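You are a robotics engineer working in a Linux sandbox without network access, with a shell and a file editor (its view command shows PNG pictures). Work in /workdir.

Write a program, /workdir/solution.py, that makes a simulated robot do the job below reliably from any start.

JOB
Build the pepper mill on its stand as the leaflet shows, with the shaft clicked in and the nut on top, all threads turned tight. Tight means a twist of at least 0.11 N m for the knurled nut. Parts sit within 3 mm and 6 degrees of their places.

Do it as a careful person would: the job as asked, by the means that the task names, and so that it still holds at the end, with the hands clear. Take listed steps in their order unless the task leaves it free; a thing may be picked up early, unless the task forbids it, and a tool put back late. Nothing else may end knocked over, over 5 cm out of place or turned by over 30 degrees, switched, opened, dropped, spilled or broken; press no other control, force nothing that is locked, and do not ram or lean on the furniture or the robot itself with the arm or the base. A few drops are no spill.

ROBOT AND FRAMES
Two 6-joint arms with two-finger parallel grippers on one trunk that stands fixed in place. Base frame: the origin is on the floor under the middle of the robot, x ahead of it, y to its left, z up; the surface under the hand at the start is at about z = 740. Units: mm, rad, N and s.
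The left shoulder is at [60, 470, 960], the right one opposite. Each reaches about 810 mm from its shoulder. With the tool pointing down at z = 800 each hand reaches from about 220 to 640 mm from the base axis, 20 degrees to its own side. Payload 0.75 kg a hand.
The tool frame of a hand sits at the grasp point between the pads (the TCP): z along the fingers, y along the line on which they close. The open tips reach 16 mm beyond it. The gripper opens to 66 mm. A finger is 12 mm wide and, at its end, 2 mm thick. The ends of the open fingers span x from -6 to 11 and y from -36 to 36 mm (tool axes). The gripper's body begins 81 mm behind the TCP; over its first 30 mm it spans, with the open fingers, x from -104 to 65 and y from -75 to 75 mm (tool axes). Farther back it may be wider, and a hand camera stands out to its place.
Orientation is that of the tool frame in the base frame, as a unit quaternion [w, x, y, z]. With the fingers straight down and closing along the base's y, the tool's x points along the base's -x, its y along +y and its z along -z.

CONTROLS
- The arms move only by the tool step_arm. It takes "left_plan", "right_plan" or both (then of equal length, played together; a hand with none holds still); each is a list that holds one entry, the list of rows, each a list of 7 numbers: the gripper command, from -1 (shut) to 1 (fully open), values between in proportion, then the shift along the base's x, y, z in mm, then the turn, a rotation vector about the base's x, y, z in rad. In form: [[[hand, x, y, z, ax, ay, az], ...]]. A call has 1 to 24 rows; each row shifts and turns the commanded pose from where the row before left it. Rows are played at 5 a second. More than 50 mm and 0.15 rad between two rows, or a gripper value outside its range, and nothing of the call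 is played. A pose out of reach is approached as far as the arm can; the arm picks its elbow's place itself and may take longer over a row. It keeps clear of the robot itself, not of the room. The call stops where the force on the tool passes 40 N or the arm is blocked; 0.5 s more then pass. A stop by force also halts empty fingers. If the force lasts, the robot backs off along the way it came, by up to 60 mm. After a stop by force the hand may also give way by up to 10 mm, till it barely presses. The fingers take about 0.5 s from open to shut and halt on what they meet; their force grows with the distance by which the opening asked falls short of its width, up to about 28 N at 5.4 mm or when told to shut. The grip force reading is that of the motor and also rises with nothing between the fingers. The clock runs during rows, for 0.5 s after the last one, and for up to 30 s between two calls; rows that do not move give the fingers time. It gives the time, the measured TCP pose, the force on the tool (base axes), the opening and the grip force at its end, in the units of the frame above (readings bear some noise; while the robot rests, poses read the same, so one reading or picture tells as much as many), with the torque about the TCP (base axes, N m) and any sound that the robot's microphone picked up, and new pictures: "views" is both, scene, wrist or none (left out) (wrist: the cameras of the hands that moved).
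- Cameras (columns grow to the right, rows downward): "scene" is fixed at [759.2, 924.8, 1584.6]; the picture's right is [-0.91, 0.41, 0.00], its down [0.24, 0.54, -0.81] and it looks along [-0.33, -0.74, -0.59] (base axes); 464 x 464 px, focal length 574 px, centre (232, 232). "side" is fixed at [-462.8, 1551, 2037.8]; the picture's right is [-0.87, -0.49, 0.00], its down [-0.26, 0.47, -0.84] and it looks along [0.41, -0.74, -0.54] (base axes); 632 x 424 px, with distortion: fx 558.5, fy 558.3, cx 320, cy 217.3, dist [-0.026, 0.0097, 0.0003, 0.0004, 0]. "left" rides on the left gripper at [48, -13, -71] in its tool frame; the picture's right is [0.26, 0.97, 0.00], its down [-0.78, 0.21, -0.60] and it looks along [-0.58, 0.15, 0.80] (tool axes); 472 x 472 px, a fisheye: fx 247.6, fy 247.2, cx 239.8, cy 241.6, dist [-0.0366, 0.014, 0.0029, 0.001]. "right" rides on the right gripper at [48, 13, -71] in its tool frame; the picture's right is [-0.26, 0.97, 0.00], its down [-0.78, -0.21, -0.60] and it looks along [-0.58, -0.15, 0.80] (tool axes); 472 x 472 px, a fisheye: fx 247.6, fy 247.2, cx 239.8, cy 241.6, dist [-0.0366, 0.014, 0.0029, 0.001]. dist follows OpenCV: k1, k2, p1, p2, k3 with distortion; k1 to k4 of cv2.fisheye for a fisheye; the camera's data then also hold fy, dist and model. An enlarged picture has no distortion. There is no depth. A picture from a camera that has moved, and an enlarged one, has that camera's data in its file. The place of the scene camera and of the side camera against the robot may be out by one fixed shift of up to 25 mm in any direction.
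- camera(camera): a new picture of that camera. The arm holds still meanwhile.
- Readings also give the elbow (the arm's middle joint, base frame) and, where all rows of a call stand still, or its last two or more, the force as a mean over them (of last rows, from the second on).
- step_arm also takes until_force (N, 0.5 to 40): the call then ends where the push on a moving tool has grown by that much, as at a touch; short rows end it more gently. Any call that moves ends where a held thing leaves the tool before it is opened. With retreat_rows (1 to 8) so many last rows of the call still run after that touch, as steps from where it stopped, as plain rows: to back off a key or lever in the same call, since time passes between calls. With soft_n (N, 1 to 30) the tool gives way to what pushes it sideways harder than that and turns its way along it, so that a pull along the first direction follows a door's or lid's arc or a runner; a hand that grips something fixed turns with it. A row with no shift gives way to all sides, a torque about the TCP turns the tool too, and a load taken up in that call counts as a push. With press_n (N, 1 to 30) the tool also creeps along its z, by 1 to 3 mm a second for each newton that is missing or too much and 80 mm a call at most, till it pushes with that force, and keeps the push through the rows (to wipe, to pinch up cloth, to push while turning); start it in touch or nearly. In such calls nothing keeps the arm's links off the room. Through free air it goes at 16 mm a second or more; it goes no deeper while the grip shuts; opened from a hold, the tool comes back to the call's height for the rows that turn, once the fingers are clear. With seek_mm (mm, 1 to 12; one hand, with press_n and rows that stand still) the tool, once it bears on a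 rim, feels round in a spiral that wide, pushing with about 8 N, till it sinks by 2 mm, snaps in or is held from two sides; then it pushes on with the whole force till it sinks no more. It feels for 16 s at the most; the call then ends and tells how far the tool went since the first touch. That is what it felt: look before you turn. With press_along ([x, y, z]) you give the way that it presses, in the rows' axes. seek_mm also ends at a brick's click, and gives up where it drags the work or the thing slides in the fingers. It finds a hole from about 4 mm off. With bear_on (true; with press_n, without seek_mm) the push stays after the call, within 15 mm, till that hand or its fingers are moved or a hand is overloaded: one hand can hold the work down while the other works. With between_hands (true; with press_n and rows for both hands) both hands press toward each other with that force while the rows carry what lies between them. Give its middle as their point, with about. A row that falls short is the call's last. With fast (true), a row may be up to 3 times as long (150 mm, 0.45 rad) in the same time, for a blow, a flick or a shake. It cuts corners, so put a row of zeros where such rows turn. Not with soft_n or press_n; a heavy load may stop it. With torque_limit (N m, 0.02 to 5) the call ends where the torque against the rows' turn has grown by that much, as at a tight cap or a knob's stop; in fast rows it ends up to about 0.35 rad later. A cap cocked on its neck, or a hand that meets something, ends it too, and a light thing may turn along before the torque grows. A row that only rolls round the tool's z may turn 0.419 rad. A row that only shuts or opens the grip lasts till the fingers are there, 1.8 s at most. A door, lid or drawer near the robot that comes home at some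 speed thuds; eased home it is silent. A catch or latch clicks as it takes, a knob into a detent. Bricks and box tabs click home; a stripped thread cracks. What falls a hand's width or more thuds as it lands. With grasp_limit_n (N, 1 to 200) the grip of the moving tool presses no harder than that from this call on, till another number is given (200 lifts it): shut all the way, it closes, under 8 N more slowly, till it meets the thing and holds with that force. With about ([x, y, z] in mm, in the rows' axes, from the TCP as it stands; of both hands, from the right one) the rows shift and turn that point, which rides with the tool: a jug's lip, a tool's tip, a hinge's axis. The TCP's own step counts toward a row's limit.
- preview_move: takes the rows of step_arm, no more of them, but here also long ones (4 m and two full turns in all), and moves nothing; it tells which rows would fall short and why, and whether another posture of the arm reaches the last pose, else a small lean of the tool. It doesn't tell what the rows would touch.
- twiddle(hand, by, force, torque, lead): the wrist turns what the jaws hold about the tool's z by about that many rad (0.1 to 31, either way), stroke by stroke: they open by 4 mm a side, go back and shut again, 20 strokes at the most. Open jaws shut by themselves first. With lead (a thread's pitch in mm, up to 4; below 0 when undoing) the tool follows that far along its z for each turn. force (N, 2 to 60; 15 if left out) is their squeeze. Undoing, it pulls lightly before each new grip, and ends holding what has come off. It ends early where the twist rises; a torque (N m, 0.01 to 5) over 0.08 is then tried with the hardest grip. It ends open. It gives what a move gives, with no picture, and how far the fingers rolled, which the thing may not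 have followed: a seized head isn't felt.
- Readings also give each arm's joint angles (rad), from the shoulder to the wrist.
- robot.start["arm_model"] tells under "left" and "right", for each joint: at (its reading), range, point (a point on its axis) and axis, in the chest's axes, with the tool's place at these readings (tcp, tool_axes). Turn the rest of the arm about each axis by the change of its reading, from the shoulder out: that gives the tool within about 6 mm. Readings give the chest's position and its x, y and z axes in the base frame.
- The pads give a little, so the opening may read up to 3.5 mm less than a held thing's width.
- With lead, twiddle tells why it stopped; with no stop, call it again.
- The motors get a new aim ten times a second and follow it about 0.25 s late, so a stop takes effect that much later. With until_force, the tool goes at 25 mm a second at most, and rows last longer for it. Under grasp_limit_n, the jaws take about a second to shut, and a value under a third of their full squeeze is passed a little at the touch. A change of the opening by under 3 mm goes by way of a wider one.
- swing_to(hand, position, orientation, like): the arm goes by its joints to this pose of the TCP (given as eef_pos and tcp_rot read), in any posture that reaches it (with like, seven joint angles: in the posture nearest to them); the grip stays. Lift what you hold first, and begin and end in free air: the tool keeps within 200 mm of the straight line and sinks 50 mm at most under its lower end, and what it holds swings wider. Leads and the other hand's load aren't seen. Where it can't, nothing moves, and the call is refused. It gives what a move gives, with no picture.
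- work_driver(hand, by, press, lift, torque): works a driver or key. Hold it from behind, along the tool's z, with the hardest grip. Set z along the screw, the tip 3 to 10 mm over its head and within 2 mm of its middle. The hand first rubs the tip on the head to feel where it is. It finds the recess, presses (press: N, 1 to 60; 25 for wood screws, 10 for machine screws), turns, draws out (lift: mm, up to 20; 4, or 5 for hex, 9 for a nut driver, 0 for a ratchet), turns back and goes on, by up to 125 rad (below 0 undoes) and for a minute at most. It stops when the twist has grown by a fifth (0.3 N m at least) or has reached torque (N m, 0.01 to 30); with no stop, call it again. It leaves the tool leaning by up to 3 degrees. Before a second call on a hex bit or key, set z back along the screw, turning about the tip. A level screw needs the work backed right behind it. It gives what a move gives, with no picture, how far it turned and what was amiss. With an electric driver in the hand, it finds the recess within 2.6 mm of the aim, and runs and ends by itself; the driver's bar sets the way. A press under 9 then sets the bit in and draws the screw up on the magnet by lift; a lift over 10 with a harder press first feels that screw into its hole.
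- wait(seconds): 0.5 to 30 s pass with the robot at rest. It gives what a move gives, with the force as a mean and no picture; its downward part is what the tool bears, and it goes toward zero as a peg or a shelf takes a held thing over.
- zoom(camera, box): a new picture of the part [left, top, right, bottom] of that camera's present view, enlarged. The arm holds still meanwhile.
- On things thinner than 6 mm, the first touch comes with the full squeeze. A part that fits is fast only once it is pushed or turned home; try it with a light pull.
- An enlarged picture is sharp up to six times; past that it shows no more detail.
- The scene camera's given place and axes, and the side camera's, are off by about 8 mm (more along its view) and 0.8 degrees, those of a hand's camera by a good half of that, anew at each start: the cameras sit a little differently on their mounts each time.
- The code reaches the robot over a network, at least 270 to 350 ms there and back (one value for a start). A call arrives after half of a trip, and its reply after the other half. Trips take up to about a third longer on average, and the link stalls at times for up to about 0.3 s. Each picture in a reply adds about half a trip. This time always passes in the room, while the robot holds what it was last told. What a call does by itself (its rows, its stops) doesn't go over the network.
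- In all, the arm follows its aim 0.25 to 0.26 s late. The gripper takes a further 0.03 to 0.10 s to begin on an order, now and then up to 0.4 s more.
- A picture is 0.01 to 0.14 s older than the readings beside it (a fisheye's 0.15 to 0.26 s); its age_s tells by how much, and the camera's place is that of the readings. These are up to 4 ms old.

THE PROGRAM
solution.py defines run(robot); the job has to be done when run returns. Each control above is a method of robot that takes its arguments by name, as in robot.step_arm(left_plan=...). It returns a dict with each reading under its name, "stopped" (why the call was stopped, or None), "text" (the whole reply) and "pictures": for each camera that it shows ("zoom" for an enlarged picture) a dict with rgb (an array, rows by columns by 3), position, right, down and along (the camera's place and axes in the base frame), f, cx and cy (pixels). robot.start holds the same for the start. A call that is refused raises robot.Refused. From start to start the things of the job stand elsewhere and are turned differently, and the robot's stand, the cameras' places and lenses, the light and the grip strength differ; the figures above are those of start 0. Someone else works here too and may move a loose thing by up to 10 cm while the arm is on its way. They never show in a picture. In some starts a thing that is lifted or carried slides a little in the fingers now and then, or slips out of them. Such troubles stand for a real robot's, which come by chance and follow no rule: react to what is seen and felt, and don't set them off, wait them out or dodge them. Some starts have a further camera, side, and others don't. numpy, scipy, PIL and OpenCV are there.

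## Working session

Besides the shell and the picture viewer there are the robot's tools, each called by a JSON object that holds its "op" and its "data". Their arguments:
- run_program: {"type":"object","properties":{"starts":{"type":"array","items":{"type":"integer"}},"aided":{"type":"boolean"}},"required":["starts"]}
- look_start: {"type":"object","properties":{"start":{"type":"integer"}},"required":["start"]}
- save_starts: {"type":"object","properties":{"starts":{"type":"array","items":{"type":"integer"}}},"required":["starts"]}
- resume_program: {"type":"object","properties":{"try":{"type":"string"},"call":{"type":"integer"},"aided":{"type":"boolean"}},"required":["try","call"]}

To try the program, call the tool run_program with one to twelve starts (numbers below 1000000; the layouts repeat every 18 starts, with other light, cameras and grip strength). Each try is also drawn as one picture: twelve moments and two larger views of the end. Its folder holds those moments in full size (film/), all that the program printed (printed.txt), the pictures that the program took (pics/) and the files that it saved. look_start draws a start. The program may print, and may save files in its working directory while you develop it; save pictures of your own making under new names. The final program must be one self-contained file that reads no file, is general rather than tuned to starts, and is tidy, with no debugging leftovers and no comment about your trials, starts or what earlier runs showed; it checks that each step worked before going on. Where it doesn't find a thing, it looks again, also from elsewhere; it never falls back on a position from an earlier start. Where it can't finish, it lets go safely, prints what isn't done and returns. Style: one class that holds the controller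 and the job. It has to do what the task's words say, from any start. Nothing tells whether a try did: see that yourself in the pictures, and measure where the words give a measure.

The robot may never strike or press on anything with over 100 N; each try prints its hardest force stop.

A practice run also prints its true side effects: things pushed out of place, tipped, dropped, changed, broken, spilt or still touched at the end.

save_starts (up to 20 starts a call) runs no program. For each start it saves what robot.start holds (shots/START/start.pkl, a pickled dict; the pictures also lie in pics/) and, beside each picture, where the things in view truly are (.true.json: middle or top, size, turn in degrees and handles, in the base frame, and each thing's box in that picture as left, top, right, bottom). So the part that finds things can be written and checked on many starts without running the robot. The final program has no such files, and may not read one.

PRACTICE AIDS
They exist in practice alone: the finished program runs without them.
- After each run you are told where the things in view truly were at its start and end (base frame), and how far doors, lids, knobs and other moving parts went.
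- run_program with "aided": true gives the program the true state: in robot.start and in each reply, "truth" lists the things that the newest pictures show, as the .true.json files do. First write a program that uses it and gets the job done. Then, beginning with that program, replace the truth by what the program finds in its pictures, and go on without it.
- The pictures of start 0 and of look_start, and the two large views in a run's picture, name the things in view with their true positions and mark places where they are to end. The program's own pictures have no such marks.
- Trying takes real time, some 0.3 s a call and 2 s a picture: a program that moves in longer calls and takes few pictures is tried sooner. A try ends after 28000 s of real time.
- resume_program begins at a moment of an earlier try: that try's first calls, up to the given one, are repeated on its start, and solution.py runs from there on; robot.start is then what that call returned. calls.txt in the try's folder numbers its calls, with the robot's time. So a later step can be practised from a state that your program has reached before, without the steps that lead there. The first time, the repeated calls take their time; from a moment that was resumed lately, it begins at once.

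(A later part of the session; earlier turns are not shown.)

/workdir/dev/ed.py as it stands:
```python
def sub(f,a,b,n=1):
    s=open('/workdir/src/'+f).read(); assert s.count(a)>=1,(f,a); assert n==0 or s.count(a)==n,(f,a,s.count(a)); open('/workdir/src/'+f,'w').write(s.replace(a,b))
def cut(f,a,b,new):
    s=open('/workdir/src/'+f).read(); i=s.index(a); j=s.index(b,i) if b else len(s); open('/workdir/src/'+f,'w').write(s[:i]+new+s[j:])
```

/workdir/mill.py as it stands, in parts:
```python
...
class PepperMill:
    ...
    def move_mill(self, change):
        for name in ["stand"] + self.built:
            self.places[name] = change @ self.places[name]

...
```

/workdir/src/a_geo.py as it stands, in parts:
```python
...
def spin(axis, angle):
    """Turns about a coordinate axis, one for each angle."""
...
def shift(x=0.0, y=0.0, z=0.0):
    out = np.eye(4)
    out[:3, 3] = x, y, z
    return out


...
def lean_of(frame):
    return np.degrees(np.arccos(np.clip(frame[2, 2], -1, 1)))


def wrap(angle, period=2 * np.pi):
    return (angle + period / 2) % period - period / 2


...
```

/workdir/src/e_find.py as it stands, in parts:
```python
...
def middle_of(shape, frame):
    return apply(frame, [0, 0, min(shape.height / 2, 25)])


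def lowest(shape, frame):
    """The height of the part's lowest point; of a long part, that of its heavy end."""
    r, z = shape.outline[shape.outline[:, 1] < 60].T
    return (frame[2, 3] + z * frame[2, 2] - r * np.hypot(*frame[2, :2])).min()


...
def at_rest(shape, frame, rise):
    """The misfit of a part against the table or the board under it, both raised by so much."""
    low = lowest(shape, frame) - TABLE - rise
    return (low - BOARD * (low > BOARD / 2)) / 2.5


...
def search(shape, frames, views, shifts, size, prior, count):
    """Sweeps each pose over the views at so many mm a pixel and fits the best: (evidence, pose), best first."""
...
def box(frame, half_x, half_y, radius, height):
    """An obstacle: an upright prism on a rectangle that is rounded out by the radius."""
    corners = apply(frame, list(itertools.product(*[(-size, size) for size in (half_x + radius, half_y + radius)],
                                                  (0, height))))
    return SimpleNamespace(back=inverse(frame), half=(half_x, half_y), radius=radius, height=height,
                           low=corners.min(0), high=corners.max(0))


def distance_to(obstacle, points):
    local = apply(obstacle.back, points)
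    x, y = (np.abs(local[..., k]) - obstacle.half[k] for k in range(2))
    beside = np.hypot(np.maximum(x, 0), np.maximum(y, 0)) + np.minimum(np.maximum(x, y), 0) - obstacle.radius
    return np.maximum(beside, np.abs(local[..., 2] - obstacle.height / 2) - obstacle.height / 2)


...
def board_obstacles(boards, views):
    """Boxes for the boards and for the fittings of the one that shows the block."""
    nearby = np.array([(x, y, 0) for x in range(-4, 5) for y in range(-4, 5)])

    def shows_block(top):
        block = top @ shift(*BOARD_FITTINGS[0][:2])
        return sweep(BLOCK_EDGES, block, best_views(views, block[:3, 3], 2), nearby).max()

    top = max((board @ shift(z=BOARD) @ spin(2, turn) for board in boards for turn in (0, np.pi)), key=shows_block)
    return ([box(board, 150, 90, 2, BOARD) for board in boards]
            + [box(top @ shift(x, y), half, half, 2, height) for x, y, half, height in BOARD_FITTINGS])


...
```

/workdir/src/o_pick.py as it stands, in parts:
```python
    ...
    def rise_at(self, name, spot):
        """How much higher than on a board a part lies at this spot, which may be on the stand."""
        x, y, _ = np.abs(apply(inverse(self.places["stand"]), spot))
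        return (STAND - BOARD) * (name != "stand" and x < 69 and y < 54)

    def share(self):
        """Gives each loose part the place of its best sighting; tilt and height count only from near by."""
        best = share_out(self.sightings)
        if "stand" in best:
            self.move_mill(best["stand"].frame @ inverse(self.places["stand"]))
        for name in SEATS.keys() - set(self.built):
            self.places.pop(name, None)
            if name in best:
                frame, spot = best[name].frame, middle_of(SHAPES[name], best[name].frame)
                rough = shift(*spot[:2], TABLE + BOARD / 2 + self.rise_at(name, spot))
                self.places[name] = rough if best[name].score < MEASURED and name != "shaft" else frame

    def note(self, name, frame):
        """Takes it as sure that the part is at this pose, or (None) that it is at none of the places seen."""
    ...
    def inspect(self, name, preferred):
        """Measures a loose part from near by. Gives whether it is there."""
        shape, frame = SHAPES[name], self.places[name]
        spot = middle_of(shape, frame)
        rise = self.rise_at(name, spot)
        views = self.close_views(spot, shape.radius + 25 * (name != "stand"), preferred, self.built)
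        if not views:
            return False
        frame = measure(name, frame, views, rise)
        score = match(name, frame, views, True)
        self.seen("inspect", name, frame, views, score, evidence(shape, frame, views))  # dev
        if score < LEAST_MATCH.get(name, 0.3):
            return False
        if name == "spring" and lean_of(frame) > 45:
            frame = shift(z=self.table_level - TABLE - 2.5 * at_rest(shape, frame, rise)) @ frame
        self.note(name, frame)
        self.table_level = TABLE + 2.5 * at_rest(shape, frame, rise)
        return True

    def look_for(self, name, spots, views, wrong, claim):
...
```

```bash
cd /workdir; sed -n 1,212p src/e_find.py; grep -h "inspect" runs/035_*/log.txt runs/030_*/log.txt | python3 -c "
import sys,re,numpy as np
z=[]
for l in sys.stdin:
    m=re.search(r'inspect (\w+) e\[(.*?)\].*score (\S+)',l)
    if m and float(m.group(3))>0.5 and m.group(1) not in('shaft','stand'):
        e=[float(v) for v in m.group(2).split()]
        if np.hypot(e[0],e[1])<20: z.append(e[2])
print(len(z),np.percentile(z,[0,1,5,25,50,75,95,99,100]))"
```

```text
# ------------------------------------------------------------------ finding the parts


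def middle_of(shape, frame):
    return apply(frame, [0, 0, min(shape.height / 2, 25)])


def lowest(shape, frame):
    """The height of the part's lowest point; of a long part, that of its heavy end."""
    r, z = shape.outline[shape.outline[:, 1] < 60].T
    return (frame[2, 3] + z * frame[2, 2] - r * np.hypot(*frame[2, :2])).min()


def resting_poses(name):
    """Lists of the ways in which a part may rest, its middle over the origin: the likely ones first."""
    shape = SHAPES[name]

    def ways(tilts, bearings, floors, yaws=(0,)):
        frames = []
        for tilt, bearing, floor, yaw in itertools.product(tilts, RING[::64 // bearings], floors, yaws):
            frame = spin(2, bearing) @ spin(1, np.radians(tilt)) @ spin(2, np.radians(yaw))
            frames.append(shift(*-middle_of(shape, frame)[:2], TABLE + floor - lowest(shape, frame)) @ frame)
        return frames

    if name == "stand":
        return [ways([0], 1, [0], range(0, 180, 4))]
    standing = ways([0], 1, [0, BOARD], (0, 30, 60) if name == "shaft" else (0,))
    if name == "shaft":
        return [standing, ways([93, 100, 108], 64, [0]) + ways([95], 64, [BOARD]) + ways([25, 50], 32, [0])]
    if name == "spring":
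        return [standing, [frame for frame in ways([90], 32, [0, BOARD]) if frame[1, 2] > -0.01]]
    slopes = np.degrees(np.arcsin(np.minimum(BOARD / shape.radius * np.array([0.6, 0.9]), 0.7)))
    return [standing + ways(slopes, 8, [0]) + ways([180], 1, [0, BOARD]),
            ways([90] + RIM_TILTS.get(name, []), 16, [0, BOARD]) + ways(180 - slopes, 8, [0])]


def at_rest(shape, frame, rise):
    """The misfit of a part against the table or the board under it, both raised by so much."""
    low = lowest(shape, frame) - TABLE - rise
    return (low - BOARD * (low > BOARD / 2)) / 2.5


def level_at(height):
    """The prior for a thing that lies flat at this height."""
    return lambda frame: np.r_[(frame[2, 3] - height) / 1.5, frame[:2, 2] / 0.002]


def near(expected, distance, angle):
    """The prior for a thing within so many mm and rad of the expected pose."""
    return lambda frame: gap(expected, frame) / np.r_[np.ones(3) * distance, np.ones(3) * angle]


def best_views(views, spot, count):
    """The views that show this spot most sharply."""
    around = spot + revolved(25, 0, RING[::16])
    views = [view for view in views if in_sight(view, around).sum() >= 3]
    return sorted(views, key=lambda view: pixel_size(view, spot))[:count]


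def locate(name, spot, views, frames, within, coarse=1.4):
    """The best fit of a part near the spot, starting from these poses. Gives its match and its frame."""
    shape, rise = SHAPES[name], (STAND - BOARD) * (spot[2] > TABLE + STAND)
    shifts, small = ball(within, 0, coarse), [shrunk(view, spot, coarse) for view in views]
    patches = spot + shifts[:, None] + revolved(np.array([[0.3], [0.7]]) * shape.radius, 0, RING[::8]).reshape(-1, 3)
    tint = np.mean([colour_miss(name, tones(view, project(view, patches))) < 7 for view in small], axis=(0, 2))
    guesses = []
    for frame in frames:
        frame = shift(spot[0], spot[1], rise) @ frame
        scores = sweep(shape, frame, small, shifts) + 0.2 * tint
        guesses.append((scores.max(), shift(*shifts[scores.argmax()]) @ frame))
    fits = [fit(shape, frame, views, lambda f: at_rest(shape, f, rise), (1.8, 1.4, 1.0, 0.7, 0.5))[0]
            for _, frame in sorted(guesses, key=lambda guess: -guess[0])[:5 if name == "shaft" else 3]]
    return max(((match(name, frame, views, False), frame) for frame in fits), key=lambda result: result[0])


def evidence(shape, frame, views):
    """How much of the shape's edges the views show, each allowed a small error of its aim."""
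    total = 0.0
    for view in views:
        view = shrunk(view, frame[:3, 3], 0.25)
        steps = np.arange(-2, 3) * max(pixel_size(view, frame[:3, 3]), 0.25)
        nearby = np.array([(x, y, 0) for x in steps for y in steps]) @ view["frame"][:3, :3].T
        total += sweep(shape, frame, [view], nearby, 100).max()
    return total / len(views)


def best_turn(shape, frame, views, prior):
    """Finds how a part with a square hole or rod is turned about its axis."""
    frames = [frame @ spin(2, yaw) for yaw in np.radians(np.arange(-45, 45, 7.5))]
    frames.sort(key=lambda frame: -evidence(shape, frame, views))
    frames = [fit(shape, frame, views, prior, (0.7, 0.5, 0.4, 0.3, 0.3))[0] for frame in frames[:3]]
    return max(frames, key=lambda frame: evidence(shape, frame, views))


def ball(across, up, step):
    """Shifts on a grid, so far across and so far up and down."""
    steps = np.arange(-int(across / step), int(across / step) + 1) * step
    return np.array([(x, y, z) for x in steps for y in steps for z in np.linspace(-up, up, int(up / step * 1.3) + 1)
                     if np.hypot(x, y) <= across])


def search(shape, frames, views, shifts, size, prior, count):
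    """Sweeps each pose over the views at so many mm a pixel and fits the best: (evidence, pose), best first."""
    small = [shrunk(view, middle_of(shape, frames[0]), size) for view in views]
    finer = [shrunk(view, middle_of(shape, frames[0]), size / 2) for view in views]
    guesses = []
    for frame in frames:
        scores = sweep(shape, frame, small, shifts, 150)
        guesses.append((scores.max(), shift(*shifts[scores.argmax()]) @ frame))
    fits = [fit(shape, frame, finer, prior, np.array([2, 1.5, 1.1, 0.8, 0.6, 0.5]) * size)[0]
            for _, frame in sorted(guesses, key=lambda guess: -guess[0])[:count]]
    return sorted(((evidence(shape, frame, views), frame) for frame in fits), key=lambda result: -result[0])


def refit(shape, frames, views, prior, across, up, slack=0.0004):
    """The best fit near these poses, of which the first is the expected one: its evidence and its pose."""
    size = float(np.clip(shape.radius / 40, 0.25, 0.5))
    small = [shrunk(view, apply(frames[0], shape.outline[:, 1].max() * UP), size) for view in views]
    shifts, starts = ball(across, up, 1.6 * size), []
    for frame in frames:
        scores = sweep(shape, frame, small, shifts, 100)
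        for _ in range(4):
            best = scores.argmax()
            starts.append((scores[best], shift(*shifts[best]) @ frame))
            scores[np.linalg.norm((shifts - shifts[best]) * [1, 1, 0.5], axis=1) < 1.5] = -1
    starts = frames[:1] + [frame for _, frame in sorted(starts, key=lambda start: -start[0])[:4]]
    reaches = np.array([3, 2.4, 1.8, 1.3, 1, 0.8, 0.7]) * size
    fits = [fit(shape, frame, views, prior, reaches, slack)[0] for frame in starts]
    results = [(evidence(shape, frame, views), frame) for frame in fits]
    return max(results, key=lambda result: result[0] - 0.003 * (prior(result[1]) ** 2).sum())


def tipped(shape, frame, angles):
    """The pose, and the same tipped to all sides about the part's middle."""
    middle = shift(z=min(shape.height / 2, 25))
    return [frame] + [frame @ middle @ pose(turn=revolved(np.radians(angle), 0, bearing)) @ inverse(middle)
                      for angle in angles for bearing in RING[::8]]


def stripes_of(view, point):
    """The view's fine light and dark stripes, from -1 to 1."""
    def draw(rgb):
        size, tone = pixel_size(view, point), np.log(rgb.mean(-1, dtype=np.float32) + 30)
        band = cv2.GaussianBlur(tone, (0, 0), 0.25 / size) - cv2.GaussianBlur(tone, (0, 0), 1.2 / size)
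        return band / np.sqrt(cv2.GaussianBlur(band * band, (0, 0), 0.8 / size) + 0.01)

    return redrawn(view, ("stripes",), draw)["rgb"]


def coil_match(frame, view, shifts):
    """How clearly the view shows the turns of the spring at each of these shifts of its pose."""
    eye, middle = apply(inverse(frame), view["frame"][:3, 3]), middle_of(SHAPES["spring"], frame)
    z, aside = (grid.ravel() for grid in np.meshgrid(np.arange(1, 20, 0.7), np.linspace(-1.25, 1.25, 11)))
    points = apply(frame, revolved(5.2, z, np.arctan2(eye[1], eye[0]) + aside))
    wave = (np.exp(1j * (2 * np.pi * z / COIL_PITCH - aside)) * np.cos(0.6 * aside)).astype(np.complex64)
    seen, stripes = in_sight(view, points), stripes_of(view, middle)
    cells = np.rint(project(view, points[seen])).astype(int) @ [1, stripes.shape[1]]
    moves = np.rint(project(view, middle + shifts) - project(view, middle)).astype(int) @ [1, stripes.shape[1]]
    return np.abs(wave[seen] @ stripes.take(cells[:, None] + moves, mode="clip")) / np.abs(wave).sum()


def lying_coil(frames, views, shifts):
    """Of these poses and shifts of the lying spring, the one whose turns all views show best: (match, pose)."""
    scores = np.array([np.prod([coil_match(frame, view, shifts + COIL_RISE * UP) for view in views], axis=0)
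                       for frame in frames])
    best, moved = np.unravel_index(scores.argmax(), scores.shape)
    return scores.max() ** (1 / len(views)), shift(*shifts[moved]) @ frames[best]


def measure(name, guess, views, rise, within=14.0):
    """The pose of a resting part from close views; it lies within so many mm of the guess."""
    shape, spot = SHAPES[name], middle_of(SHAPES[name], guess)
    size = float(np.clip(shape.radius / 16, 0.6, 0.9))
    frames = [guess] + [shift(*spot[:2], rise) @ frame for frame in sum(resting_poses(name), [])]
    groups = [[frame for frame in frames if round(lean_of(frame) / 90) == attitude] for attitude in range(3)]

    def prior(frame):
        return at_rest(shape, frame, rise)

    if name == "spring":
        _, frame = lying_coil(groups[1], views, ball(within, 4, 1.2))
        score, frame = lying_coil(tipped(shape, frame, (3, 6)), views, ball(2, 2, 0.4))
        if score > 0.22:
            return frame
        groups = groups[:1]
    upright, shifts = [frame for frame in frames[1:] if lean_of(frame) < 1], ball(within, 4, 1.4 * size)
    results = search(shape, upright, views, shifts, size, lambda f: np.r_[prior(f), f[:2, 2] / 0.01], 4)[:1]
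    for group in filter(None, groups):
        _, frame = search(shape, group, views, shifts, size, prior, 6)[0]
        score, frame = search(shape, tipped(shape, frame, (6, 12)), views, ball(4, 4, size), 0.8 * size, prior, 3)[0]
        results.append((score * (1 if lean_of(frame) < 60 else 0.7 if name == "window" else 0.85), frame))
    frame = max(results, key=lambda result: result[0])[1]
    square_lean = 90 * round(lean_of(frame) / 90)
    squarely = abs(lean_of(frame) - square_lean) < (20 if name == "spring" else 2 if name == "shaft" else 5)

    def final_prior(f):
        return np.r_[prior(f), squarely * (f[2:3, 2] if square_lean == 90 else f[:2, 2]) / 0.004]

    frame, _ = fit(shape, frame, views, final_prior, (0.8, 0.6, 0.5, 0.4, 0.3, 0.3))
    return best_turn(shape, frame, views, final_prior) if name in KEYED else frame


def pose_on_mill(name, shape, seat, views):
    """The pose of a part on the mill and its evidence; seated, unless the views speak clearly against that."""
    score, frame = refit(shape, [seat], views, near(seat, (4, 4, 2), 0.02), 5, 2, 0.002)
    frames = tipped(shape, seat @ shift(z=3), (8,)) + [seat @ shift(z=z) for z in (6, 13)]
    others = [refit(shape, frames, views, near(seat, 8, 0.03 if name == "spring" else 0.15), 5, 3, 0.002)]
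    if max(score, others[0][0]) < 0.7 * GOOD_SCORES[name][1]:
        frames = tipped(shape, seat @ shift(z=8), (8, 16, 24))
        others += search(shape, frames, views, ball(14, 8, 1.2), 0.8, near(seat, 15, 0.4), 5)[:1]
    return max([(score, frame)] + others, key=lambda result: result[0] * (1.12 if result[1] is frame else 1))

221 [-6.5  -5.44 -3.1  -1.1   0.4   1.7   3.6   5.5   5.6 ]
```

```bash
cd /workdir; python3 - <<'E'
import sys; sys.path.insert(0,'dev')
from ed import *
sub('e_find.py','''    return ([box(board, 150, 90, 2, BOARD) for board in boards]
            + [box(top @ shift(x, y), half, half, 2, height) for x, y, half, height in BOARD_FITTINGS])
''','''    return ([box(levelled(board, TABLE), 150, 90, 2, BOARD) for board in boards]
            + [box(levelled(top @ shift(x, y), TABLE + BOARD), half, half, 2, height)
               for x, y, half, height in BOARD_FITTINGS])
''')
sub('a_geo.py','''def wrap(''','''def levelled(frame, height):
    """The frame laid flat at this height."""
    return shift(*frame[:2, 3], height) @ spin(2, np.arctan2(frame[1, 0], frame[0, 0]))


def wrap(''')
sub('o_pick.py','''    def share(self):''','''    def support(self, name, frame):
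        """The height over the table of what a loose part rests on; a tilted part may lean on a board's edge."""
        spot = np.r_[middle_of(SHAPES[name], frame)[:2], TABLE + BOARD / 2]
        if self.rise_at(name, spot):
            return STAND
        if abs(wrap(lean_of(frame), 90)) > 3.5:
            return BOARD * (lowest(SHAPES[name], frame) > TABLE + BOARD / 2)
        return BOARD * (min(distance_to(board, spot) for board in self.ground.boards[:2]) < 0)

    def share(self):''')
sub('o_pick.py','''        if name == "spring" and lean_of(frame) > 45:
            frame = shift(z=self.table_level - TABLE - 2.5 * at_rest(shape, frame, rise)) @ frame
        self.note(name, frame)
        self.table_level = TABLE + 2.5 * at_rest(shape, frame, rise)
        return True
''','''        support = self.support(name, frame)
        if name == "spring" and lean_of(frame) > 45:
            frame = shift(z=self.table_level + support - lowest(shape, frame)) @ frame
        self.note(name, frame)
        self.table_level = lowest(shape, frame) - support
        if support == STAND:
            self.move_mill(shift(z=np.clip(self.table_level - self.places["stand"][2, 3], -5, 0)))
        return True
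''')
E
grep -n "table_level" src/*.py | cut -c1-170; W=200 dev/lg 035_start41 "band" | head -24
```

```text
src/m_ctl.py:28:        self.table_level = TABLE
src/n_plan.py:16:        nearest = np.minimum(flat[:, 2] - self.ground.levels[cell_of(flat)] - (self.table_level - TABLE), 90)
src/n_plan.py:18:        obstacles = [(board, self.table_level - TABLE) for board in self.ground.boards[0 if boards else 2:]]
src/n_plan.py:79:        spots[:, 2] = self.table_level + BOARD * on_board[:, 0]
src/o_pick.py:109:            frame = shift(z=self.table_level + support - lowest(shape, frame)) @ frame
src/o_pick.py:111:        self.table_level = lowest(shape, frame) - support
src/o_pick.py:113:            self.move_mill(shift(z=np.clip(self.table_level - self.places["stand"][2, 3], -5, 0)))
[309 479s] inspect band e[0.8 2.6 2.8] lean 0.2/0 score 1.06 0.36 left v [78, 79]
[309 479s] plan band 5.8 left [1.57 -7.9 15.95] lean 44 True
[313 488s] grasp band e[1.4 1.5 3.6] lean 0.2/0 score 0.40 [0.6 -1. 0.8 0.2 -0. 0.] left v [80]
[321 498s] TROUBLE the fingers cannot get round the band
[326 504s] inspect band e[1.4 2.5 2.5] lean 0.2/0 score 1.07 0.36 left v [81, 82]
[326 504s] plan band 6.8 left [6.55 4.38 16.27] lean 42 True
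[331 515s] grasp band e[0.4 1.9 2.5] lean 0.1/0 score 0.34 [-1. -0.6 0. -0. 0.1 0.] left v [83]
[340 526s] in hand band e[-0.1 2.5 2.6] lean 0.1/0 score 0.37 [0.6 -0.2 -0.8 -0. 0.1 -0.] left v [84]
[340 526s] CHECKPOINT held_band real 1314 cpu 254
[349 539s] in hand band e[2.8 1.2 2.5] lean 0.6/1 score 0.39 [-0.2 0. 0.2 0. 0.1 0.] left v [87]
[351 544s] above band [-0.4 -0.3 172.2 0.2 0.2 -0.2] F [16.2, -19.2, 3.5] o 54.0 true [1. 1. 173.5] tilt 1 yaw 100.0
[352 548s] lower 14 band [-2.1 1.1 7.6 0.2 0.6 0.1] F [1.0, -1.5, 3.9] o 54.0 true [-1. 2. 8.5] tilt 1 yaw 101.0
[358 555s] lower 0 band [-0.5 -0.8 0.6 -0.4 -0.1 -0.] F [1.2, -3.1, 4.8] o 54.0 true [0. 0. 2.5] tilt 5 yaw 100.0
[359 557s] lower 0 band [-0.2 -1.1 0.4 -0.4 0.1 -0.] F [-7.9, 9.5, 5.8] o 54.0 true [0. 0. 1.5] tilt 4 yaw 100.0
[370 572s] seat band e[3.9 1.1 2.] lean 4.2/4 score 0.35 [0.4 -1.4 0. -1.2 -3.8 -0.] left v [88, 89]
[370 572s] CHECKPOINT put_band real 1372 cpu 256
```

```bash
cd /workdir && ls && wc -l src/*.py && python3 dev/build.py && wc final.py && diff -r src src_bak6 | head -150
```

```text
dev
final.py
mill.py
pics
runs
shots
solution.py
src
src_bak1
src_bak2
src_bak3
src_bak4
src_bak5
src_bak6
start0
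v
   223 src/a_geo.py
    97 src/b_cal.py
   269 src/c_shape.py
    81 src/d_parts.py
   487 src/e_find.py
   119 src/f_plan.py
   257 src/m_ctl.py
   151 src/n_plan.py
   286 src/o_pick.py
   296 src/p_put.py
    98 src/q_job.py
  2364 total
2340 lines; long: []
unused globals []
classes 1 unused methods []
unknown self attrs set() unread []
  2339  14914 119875 final.py
diff -r src/a_geo.py src_bak6/a_geo.py
91,95d90
< def levelled(frame, height):
<     """The frame laid flat at this height."""
<     return shift(*frame[:2, 3], height) @ spin(2, np.arctan2(frame[1, 0], frame[0, 0]))
< 
< 
diff -r src/e_find.py src_bak6/e_find.py
376,378c376,377
<     return ([box(levelled(board, TABLE), 150, 90, 2, BOARD) for board in boards]
<             + [box(levelled(top @ shift(x, y), TABLE + BOARD), half, half, 2, height)
<                for x, y, half, height in BOARD_FITTINGS])
---
>     return ([box(board, 150, 90, 2, BOARD) for board in boards]
>             + [box(top @ shift(x, y), half, half, 2, height) for x, y, half, height in BOARD_FITTINGS])
diff -r src/o_pick.py src_bak6/o_pick.py
28,36d27
<     def support(self, name, frame):
<         """The height over the table of what a loose part rests on; a tilted part may lean on a board's edge."""
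<         spot = np.r_[middle_of(SHAPES[name], frame)[:2], TABLE + BOARD / 2]
<         if self.rise_at(name, spot):
<             return STAND
<         if abs(wrap(lean_of(frame), 90)) > 3.5:
<             return BOARD * (lowest(SHAPES[name], frame) > TABLE + BOARD / 2)
<         return BOARD * (min(distance_to(board, spot) for board in self.ground.boards[:2]) < 0)
< 
107d97
<         support = self.support(name, frame)
109c99
<             frame = shift(z=self.table_level + support - lowest(shape, frame)) @ frame
---
>             frame = shift(z=self.table_level - TABLE - 2.5 * at_rest(shape, frame, rise)) @ frame
111,113c101
<         self.table_level = lowest(shape, frame) - support
<         if support == STAND:
<             self.move_mill(shift(z=np.clip(self.table_level - self.places["stand"][2, 3], -5, 0)))
---
>         self.table_level = TABLE + 2.5 * at_rest(shape, frame, rise)
```

```bash
cd /workdir && cat src/o_pick.py
```

```text
    # -------------------------------------------------------------- finding a part

    def look_around(self):
        rows = [[(x, y) for x in (355, 585)[::(-1) ** n]] for n, y in enumerate(range(575, -576, -230))]
        return [self.look_down(spot, 150) for row in rows for spot in row]

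    def survey(self):
        """Calibrates the arms, maps the table and notes where the parts lie."""
        tour = self.calibrate()
        for _ in range(3):
            views = self.look_around()
            ground = table_map(tour + views)
            spots = list(likely_spots(views, ground)) + ground.middles
            self.sightings = identify(SEARCH_ORDER, spots, tour + views, [])
            if "stand" in share_out(self.sightings):
                self.places["stand"] = share_out(self.sightings)["stand"].frame
                ground.levels = ground_levels(ground, self.places["stand"])
                self.ground = ground
                self.share()
                return
        raise RuntimeError("the stand is nowhere to be seen")

    def rise_at(self, name, spot):
        """How much higher than on a board a part lies at this spot, which may be on the stand."""
        x, y, _ = np.abs(apply(inverse(self.places["stand"]), spot))
        return (STAND - BOARD) * (name != "stand" and x < 69 and y < 54)

    def support(self, name, frame):
        """The height over the table of what a loose part rests on; a tilted part may lean on a board's edge."""
        spot = np.r_[middle_of(SHAPES[name], frame)[:2], TABLE + BOARD / 2]
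        if self.rise_at(name, spot):
            return STAND
        if abs(wrap(lean_of(frame), 90)) > 3.5:
            return BOARD * (lowest(SHAPES[name], frame) > TABLE + BOARD / 2)
        return BOARD * (min(distance_to(board, spot) for board in self.ground.boards[:2]) < 0)

    def share(self):
        """Gives each loose part the place of its best sighting; tilt and height count only from near by."""
        best = share_out(self.sightings)
        if "stand" in best:
            self.move_mill(best["stand"].frame @ inverse(self.places["stand"]))
        for name in SEATS.keys() - set(self.built):
            self.places.pop(name, None)
            if name in best:
                frame, spot = best[name].frame, middle_of(SHAPES[name], best[name].frame)
                rough = shift(*spot[:2], TABLE + BOARD / 2 + self.rise_at(name, spot))
                self.places[name] = rough if best[name].score < MEASURED and name != "shaft" else frame

    def note(self, name, frame):
        """Takes it as sure that the part is at this pose, or (None) that it is at none of the places seen."""
        self.sightings = [sighting for sighting in self.sightings if sighting.name != name]
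        if frame is not None and name == "stand":
            self.move_mill(frame @ inverse(self.places["stand"]))
        elif frame is not None:
            self.sightings.insert(0, SimpleNamespace(name=name, frame=frame, score=MEASURED))
        self.share()

    def viewpoints(self, hand, point, distance):
        """Poses of the hand from which its camera sees the point: (cost, pose, direction to the camera)."""
        eye = self.eye(hand)
        ways = [(hand_turn(heading, lean), eye[:3, :3] @ [0, -np.sin(off), np.cos(off)])
                for heading in RING[::4] for lean in (0, 20, 42) for off in (0, 0.45)]
        tools = np.array([shift(*(point - apply(turn, eye[:3, 3] + distance * ray))) @ turn for turn, ray in ways])
        costs = self.costs(hand, [tools], MAX_OPENING)
        travel = np.abs(self.joints_for(hand, tools, 1) - self.joints(hand)).sum(1)
        return costs + 0.3 * np.nan_to_num(travel), tools, unit((tools @ eye)[:, :3, 3] - point)

    def close_views(self, point, margin, preferred, blockers):
        """Two enlarged pictures of a place, a slanting one and one from another side, as far as a hand gets there."""
        views, first = [], None
        for _ in range(2):
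            options, hands = [], [views[0]["hand"]] if views else self.free_hands()
            for hand, distance in itertools.product(hands, (170, 220, 300)):
                costs, tools, towards = self.viewpoints(hand, point, distance)
                if first is None:
                    costs += 12 * np.abs(towards[:, 2] - 0.72) - 8 * (hand == preferred)
                else:
                    costs += 20 * np.abs(np.arccos(np.clip(towards @ first, -1, 1)) - 0.75) ** 2
                    costs += 10 * np.maximum(0.72 - towards[:, 2], 0)
                for k in np.argsort(costs)[:12]:
                    sight = point + towards[k] * np.arange(45, distance - 30, 6)[:, None]
                    blocked = 12 * (self.distance(sight) < 8).any()
                    options.append((costs[k] + distance / 40 + blocked, hand, tools[k], towards[k]))
            cost, hand, tool, first = min(options, key=lambda option: option[0])
            if not np.isfinite(cost):
                break
            self.park(OTHER[hand])
            self.travel(hand, tool)
            if self.grip[hand] < 1:
                self.set_jaws(hand, MAX_OPENING)
            views.append(dict(self.look(hand, point, margin), blockers=self.outlines(blockers)))
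        return views

    def inspect(self, name, preferred):
        """Measures a loose part from near by. Gives whether it is there."""
        shape, frame = SHAPES[name], self.places[name]
        spot = middle_of(shape, frame)
        rise = self.rise_at(name, spot)
        views = self.close_views(spot, shape.radius + 25 * (name != "stand"), preferred, self.built)
        if not views:
            return False
        frame = measure(name, frame, views, rise)
        score = match(name, frame, views, True)
        self.seen("inspect", name, frame, views, score, evidence(shape, frame, views))  # dev
        if score < LEAST_MATCH.get(name, 0.3):
            return False
        support = self.support(name, frame)
        if name == "spring" and lean_of(frame) > 45:
            frame = shift(z=self.table_level + support - lowest(shape, frame)) @ frame
        self.note(name, frame)
        self.table_level = lowest(shape, frame) - support
        if support == STAND:
            self.move_mill(shift(z=np.clip(self.table_level - self.places["stand"][2, 3], -5, 0)))
        return True

    def look_for(self, name, spots, views, wrong, claim):
        """Adds sightings of a part away from the wrong spots; claim weighs them against those of other parts."""
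        spots = [spot + self.rise_at(name, spot) * UP for spot in spots
                 if all(np.linalg.norm((spot - other)[:2]) > 14 for other in wrong)]
        known = len(self.sightings)
        self.sightings = identify([name], spots, views, self.sightings)
        for sighting in self.sightings[known:]:
            sighting.score *= claim
        self.share()
        self.say("sightings", name, [(s.frame[:2, 3].round().tolist(), round(float(s.score), 2)) for s in sorted(self.sightings, key=lambda s: -s.score) if s.name == name][:6])  # dev

    def find(self, name, preferred=None):
        """Measures a loose part; where it is not at its last place, searches ever more widely."""
        last, wrong = middle_of(SHAPES[name], self.places[name]) if name in self.places else None, []
        for stage in ("known", "nearby", "everywhere", "again")[2 * (last is None):]:
            if stage != "known":
                views = self.look_around() if stage != "nearby" else [
                    self.look_down(spot, 140) for spot in last + revolved(50, 0, RING[4::22])]
                spots = (last + ball(135, 0, 27) if name == "stand"
                         else list(likely_spots(views, self.ground)) + self.ground.middles)
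                self.look_for(name, spots, views, *(([], 1.5) if stage == "again" else (wrong, 1)))
            for _ in range(1 if stage == "known" else 4):
                best = share_out(self.sightings).get(name)
                if stage != "known" and (best is None or best.score < (0.45 if stage == "nearby" else 0.25)):
                    break
                if self.inspect(name, preferred):
                    return
                tried = SimpleNamespace(name=name, frame=self.places[name])
                wrong += [middle_of(SHAPES[name], tried.frame)] * (stage != "known")
                self.sightings = [s for s in self.sightings if s.name != name or not clash(s, tried)]
                self.share()
        raise RuntimeError("the %s is nowhere to be found" % name)

    # -------------------------------------------------------------- taking a part and setting it down

    def held_pose(self):
        return self.tool(self.held.hand) @ self.held.frame

    def tool_for(self, frame):
        """The pose of the hand that puts the held part at this pose."""
        return frame @ inverse(self.held.frame)

    def hold_at(self, frame, within):
        return self.settle(self.held.hand, self.tool_for(frame), within, self.held.frame[:3, 3])

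    def gripping(self):
        """Whether the fingers press on something as wide as the held part."""
        hand, name = self.held.hand, self.held.name
        least, most = max(GRIPS[name][0] - 6, 2), widest(name) + 2.2
        return least < self.opening(hand) < most and self.reading[hand + "_grip_force"] > 3

    def check_grip(self):
        if not self.gripping():
            raise RuntimeError("the %s is not in the fingers" % self.held.name)

    def grasp(self, name, plan):
        """Closes the fingers on a part in the planned grip, after a last look at it."""
        hand, shape, frame = plan.hand, SHAPES[name], plan.frame
        tall = plan.on_mill or name == "shaft"
        clear = 24 if tall else shape.height * abs(frame[2, 2]) + 2 * shape.radius * np.hypot(*frame[2, :2])
        self.tried.append(frame @ plan.grip)
        self.park(OTHER[hand])
        self.travel(hand, backed_off(frame @ plan.grip, HOVER, tall))
        self.set_jaws(hand, plan.opening)
        self.line(hand, backed_off(frame @ plan.grip, clear + 4, tall))
        view = self.look(hand, middle_of(shape, frame), shape.radius + 12)
        if name == "spring" and lean_of(frame) > 45:
            score, frame = lying_coil([frame], [view], ball(4, 0, 0.5))
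        else:
            score, frame = refit(shape, [frame], [view], near(frame, (3, 3, 0.8), 0.005), 6, 1, 0.001)
        self.seen("grasp", name, frame, [view], score, gap(plan.frame, frame))  # dev
        if score < 0.4 * GOOD_SCORES[name][1]:
            raise RuntimeError("the %s is no longer there" % name)
        tool = frame @ plan.grip
        stopped = any(self.line(hand, backed_off(tool, distance, tall), 7) for distance in (max(clear - 6, 8), 2))
        if not stopped:
            self.settle(hand, tool, 1.0, tries=6, upright=1.2)
        self.where(hand, "at grip", tool)  # dev
        if np.linalg.norm(gap(tool, self.tool(hand))[:3]) > 5:
            raise RuntimeError("the fingers cannot get round the " + name)
        self.set_jaws(hand, 0)
        self.where(hand, "shut", tool)  # dev
        grip = plan.grip.copy()
        grip[:3, 3] += grip[:3, [0, 2]] @ (inverse(tool) @ self.tool(hand))[[0, 2], 3]
        self.held = SimpleNamespace(hand=hand, name=name, frame=inverse(grip), source=frame)
        self.check_grip()

    def pick(self, name, plan):
        self.grasp(name, plan)
        self.line(plan.hand, shift(z=35) @ self.tool(plan.hand))
        self.check_grip()
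        self.see_held()
        self.note(name, None)

    def see_held(self):
        """Measures how the part lies in the fingers, between which it may slide, swivel and roll."""
        hand, name = self.held.hand, self.held.name
        shape, good = SHAPES[name], GOOD_SCORES[name][1]
        view = self.look(hand, middle_of(shape, self.held_pose()), shape.radius + 10)
        pads, before = view["tool"] @ shift(*PAD_MIDDLE), view["tool"] @ self.held.frame

        def within(*slack):
            return lambda frame: gap(np.eye(4), inverse(pads) @ frame @ inverse(before) @ pads) / slack

        roll, swivel = {"shaft": (0.004, 0.04), "spring": (0.004, 0.01)}.get(name, (0.012, 0.04))
        score, frame = refit(shape, [before], [view], within(2, 1, 2, roll, swivel, roll), 4, 3)
        self.seen("in hand", name, frame, [view], score, within(1, 1, 1, 1, 1, 1)(frame))  # dev
        if score < 0.95 * good and name != "spring":
            frames = [pads @ spin(1, angle) @ inverse(pads) @ before for angle in np.arange(-5, 6) / 10]
            if name != "shaft":
                frames, roll = frames + tipped(shape, before, (8, 16)), 0.12
            other = refit(shape, [before] + frames, [view], within(6, 2, 6, roll, 0.2, roll), 8, 7)
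            self.seen("in hand loose", name, other[1], [view], other[0], within(1, 1, 1, 1, 1, 1)(other[1]))  # dev
            turned_far = np.linalg.norm(gap(before, other[1])[3:]) > 0.2
            if other[0] > max(1.12 * score, 0.62 * good * turned_far):
                score, frame = other
        if score > 0.4 * good:
            self.held.frame = inverse(view["tool"]) @ frame
        elif name not in ("shaft", "spring"):
            raise RuntimeError("the %s is not seen in the fingers" % name)

    def best_target(self, targets, rise):
        """Which of these poses of the held part is the handiest; the fingertips may touch down just before it."""
        for lift in (0, 3.5):
            costs = self.put_costs(self.held.hand, self.held.name, self.tool_for(shift(z=lift) @ targets), rise)
            if np.isfinite(costs.min()):
                return costs.argmin()
        raise RuntimeError("the %s cannot be set down in this grip" % self.held.name)

    def let_go(self):
        """Takes the strain off, opens the fingers a little and draws them back."""
        hand, name = self.held.hand, self.held.name
        self.line(hand, self.tool(hand), free=False)
        self.places[name], self.held, self.last_hand = self.held_pose(), None, hand
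        self.set_jaws(hand, max(self.opening(hand), GRIPS[name][0]) + 10)
        self.line(hand, self.tool(hand) @ shift(z=-45), 9)

    def set_down(self, targets):
        """Leaves the held part on the table in the handiest of these poses."""
        hand, name = self.held.hand, self.held.name
        rest = targets[self.best_target(targets, 40)]
        self.travel(hand, self.tool_for(shift(z=35) @ rest))
        self.check_grip()
        self.see_held()
        if not self.line(hand, self.tool_for(shift(z=9) @ rest), 8):
            self.hold_at(shift(z=6) @ rest, 1.5)
            self.line(hand, self.tool_for(shift(z=-3.5) @ rest), 2, False)
        self.report("set down", rest)  # dev
        self.let_go()
        self.note(name, rest)

    def fetch(self, name):
        """Takes a part in a grip that brings it to its seat; where none is open, moves it elsewhere first."""
        for _ in range(4):
            onward = self.grips_for(name, self.seats(name), self.rise(name) + 10, True)
            if not any(np.isfinite(costs).any() for costs in onward[1].values()):
                raise RuntimeError("the seat of the %s is out of reach" % name)
            guess = name in self.places and self.plan_pick(name, self.places[name], *onward)
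            self.find(name, guess.hand if guess and np.isfinite(guess.cost) else None)
            if self.on_mill(self.places[name]):
                raise RuntimeError("the %s lies on the mill" % name)
            plan = self.plan_pick(name, self.places[name], *onward)
            self.say("plan", name, "%.1f" % plan.cost, plan.hand, plan.grip[:3, 3], "lean %.0f" % (180 - lean_of(plan.grip)), plan.grip[2, 0] > 0)  # dev
            if np.isfinite(plan.cost) and (name != "shaft" or lean_of(plan.frame) < 60):
                self.pick(name, plan)
                return
            plan, targets = self.plan_relay(name, self.places[name], onward)
            self.say("relay", "%.1f" % plan.cost, plan.hand, plan.grip[:3, 3], "lean %.0f" % (180 - lean_of(plan.grip)), targets[0][:3, 2:].T.tolist())  # dev
            self.pick(name, plan)
            self.set_down(targets)
        raise RuntimeError("no grip brings the %s to its seat" % name)
```

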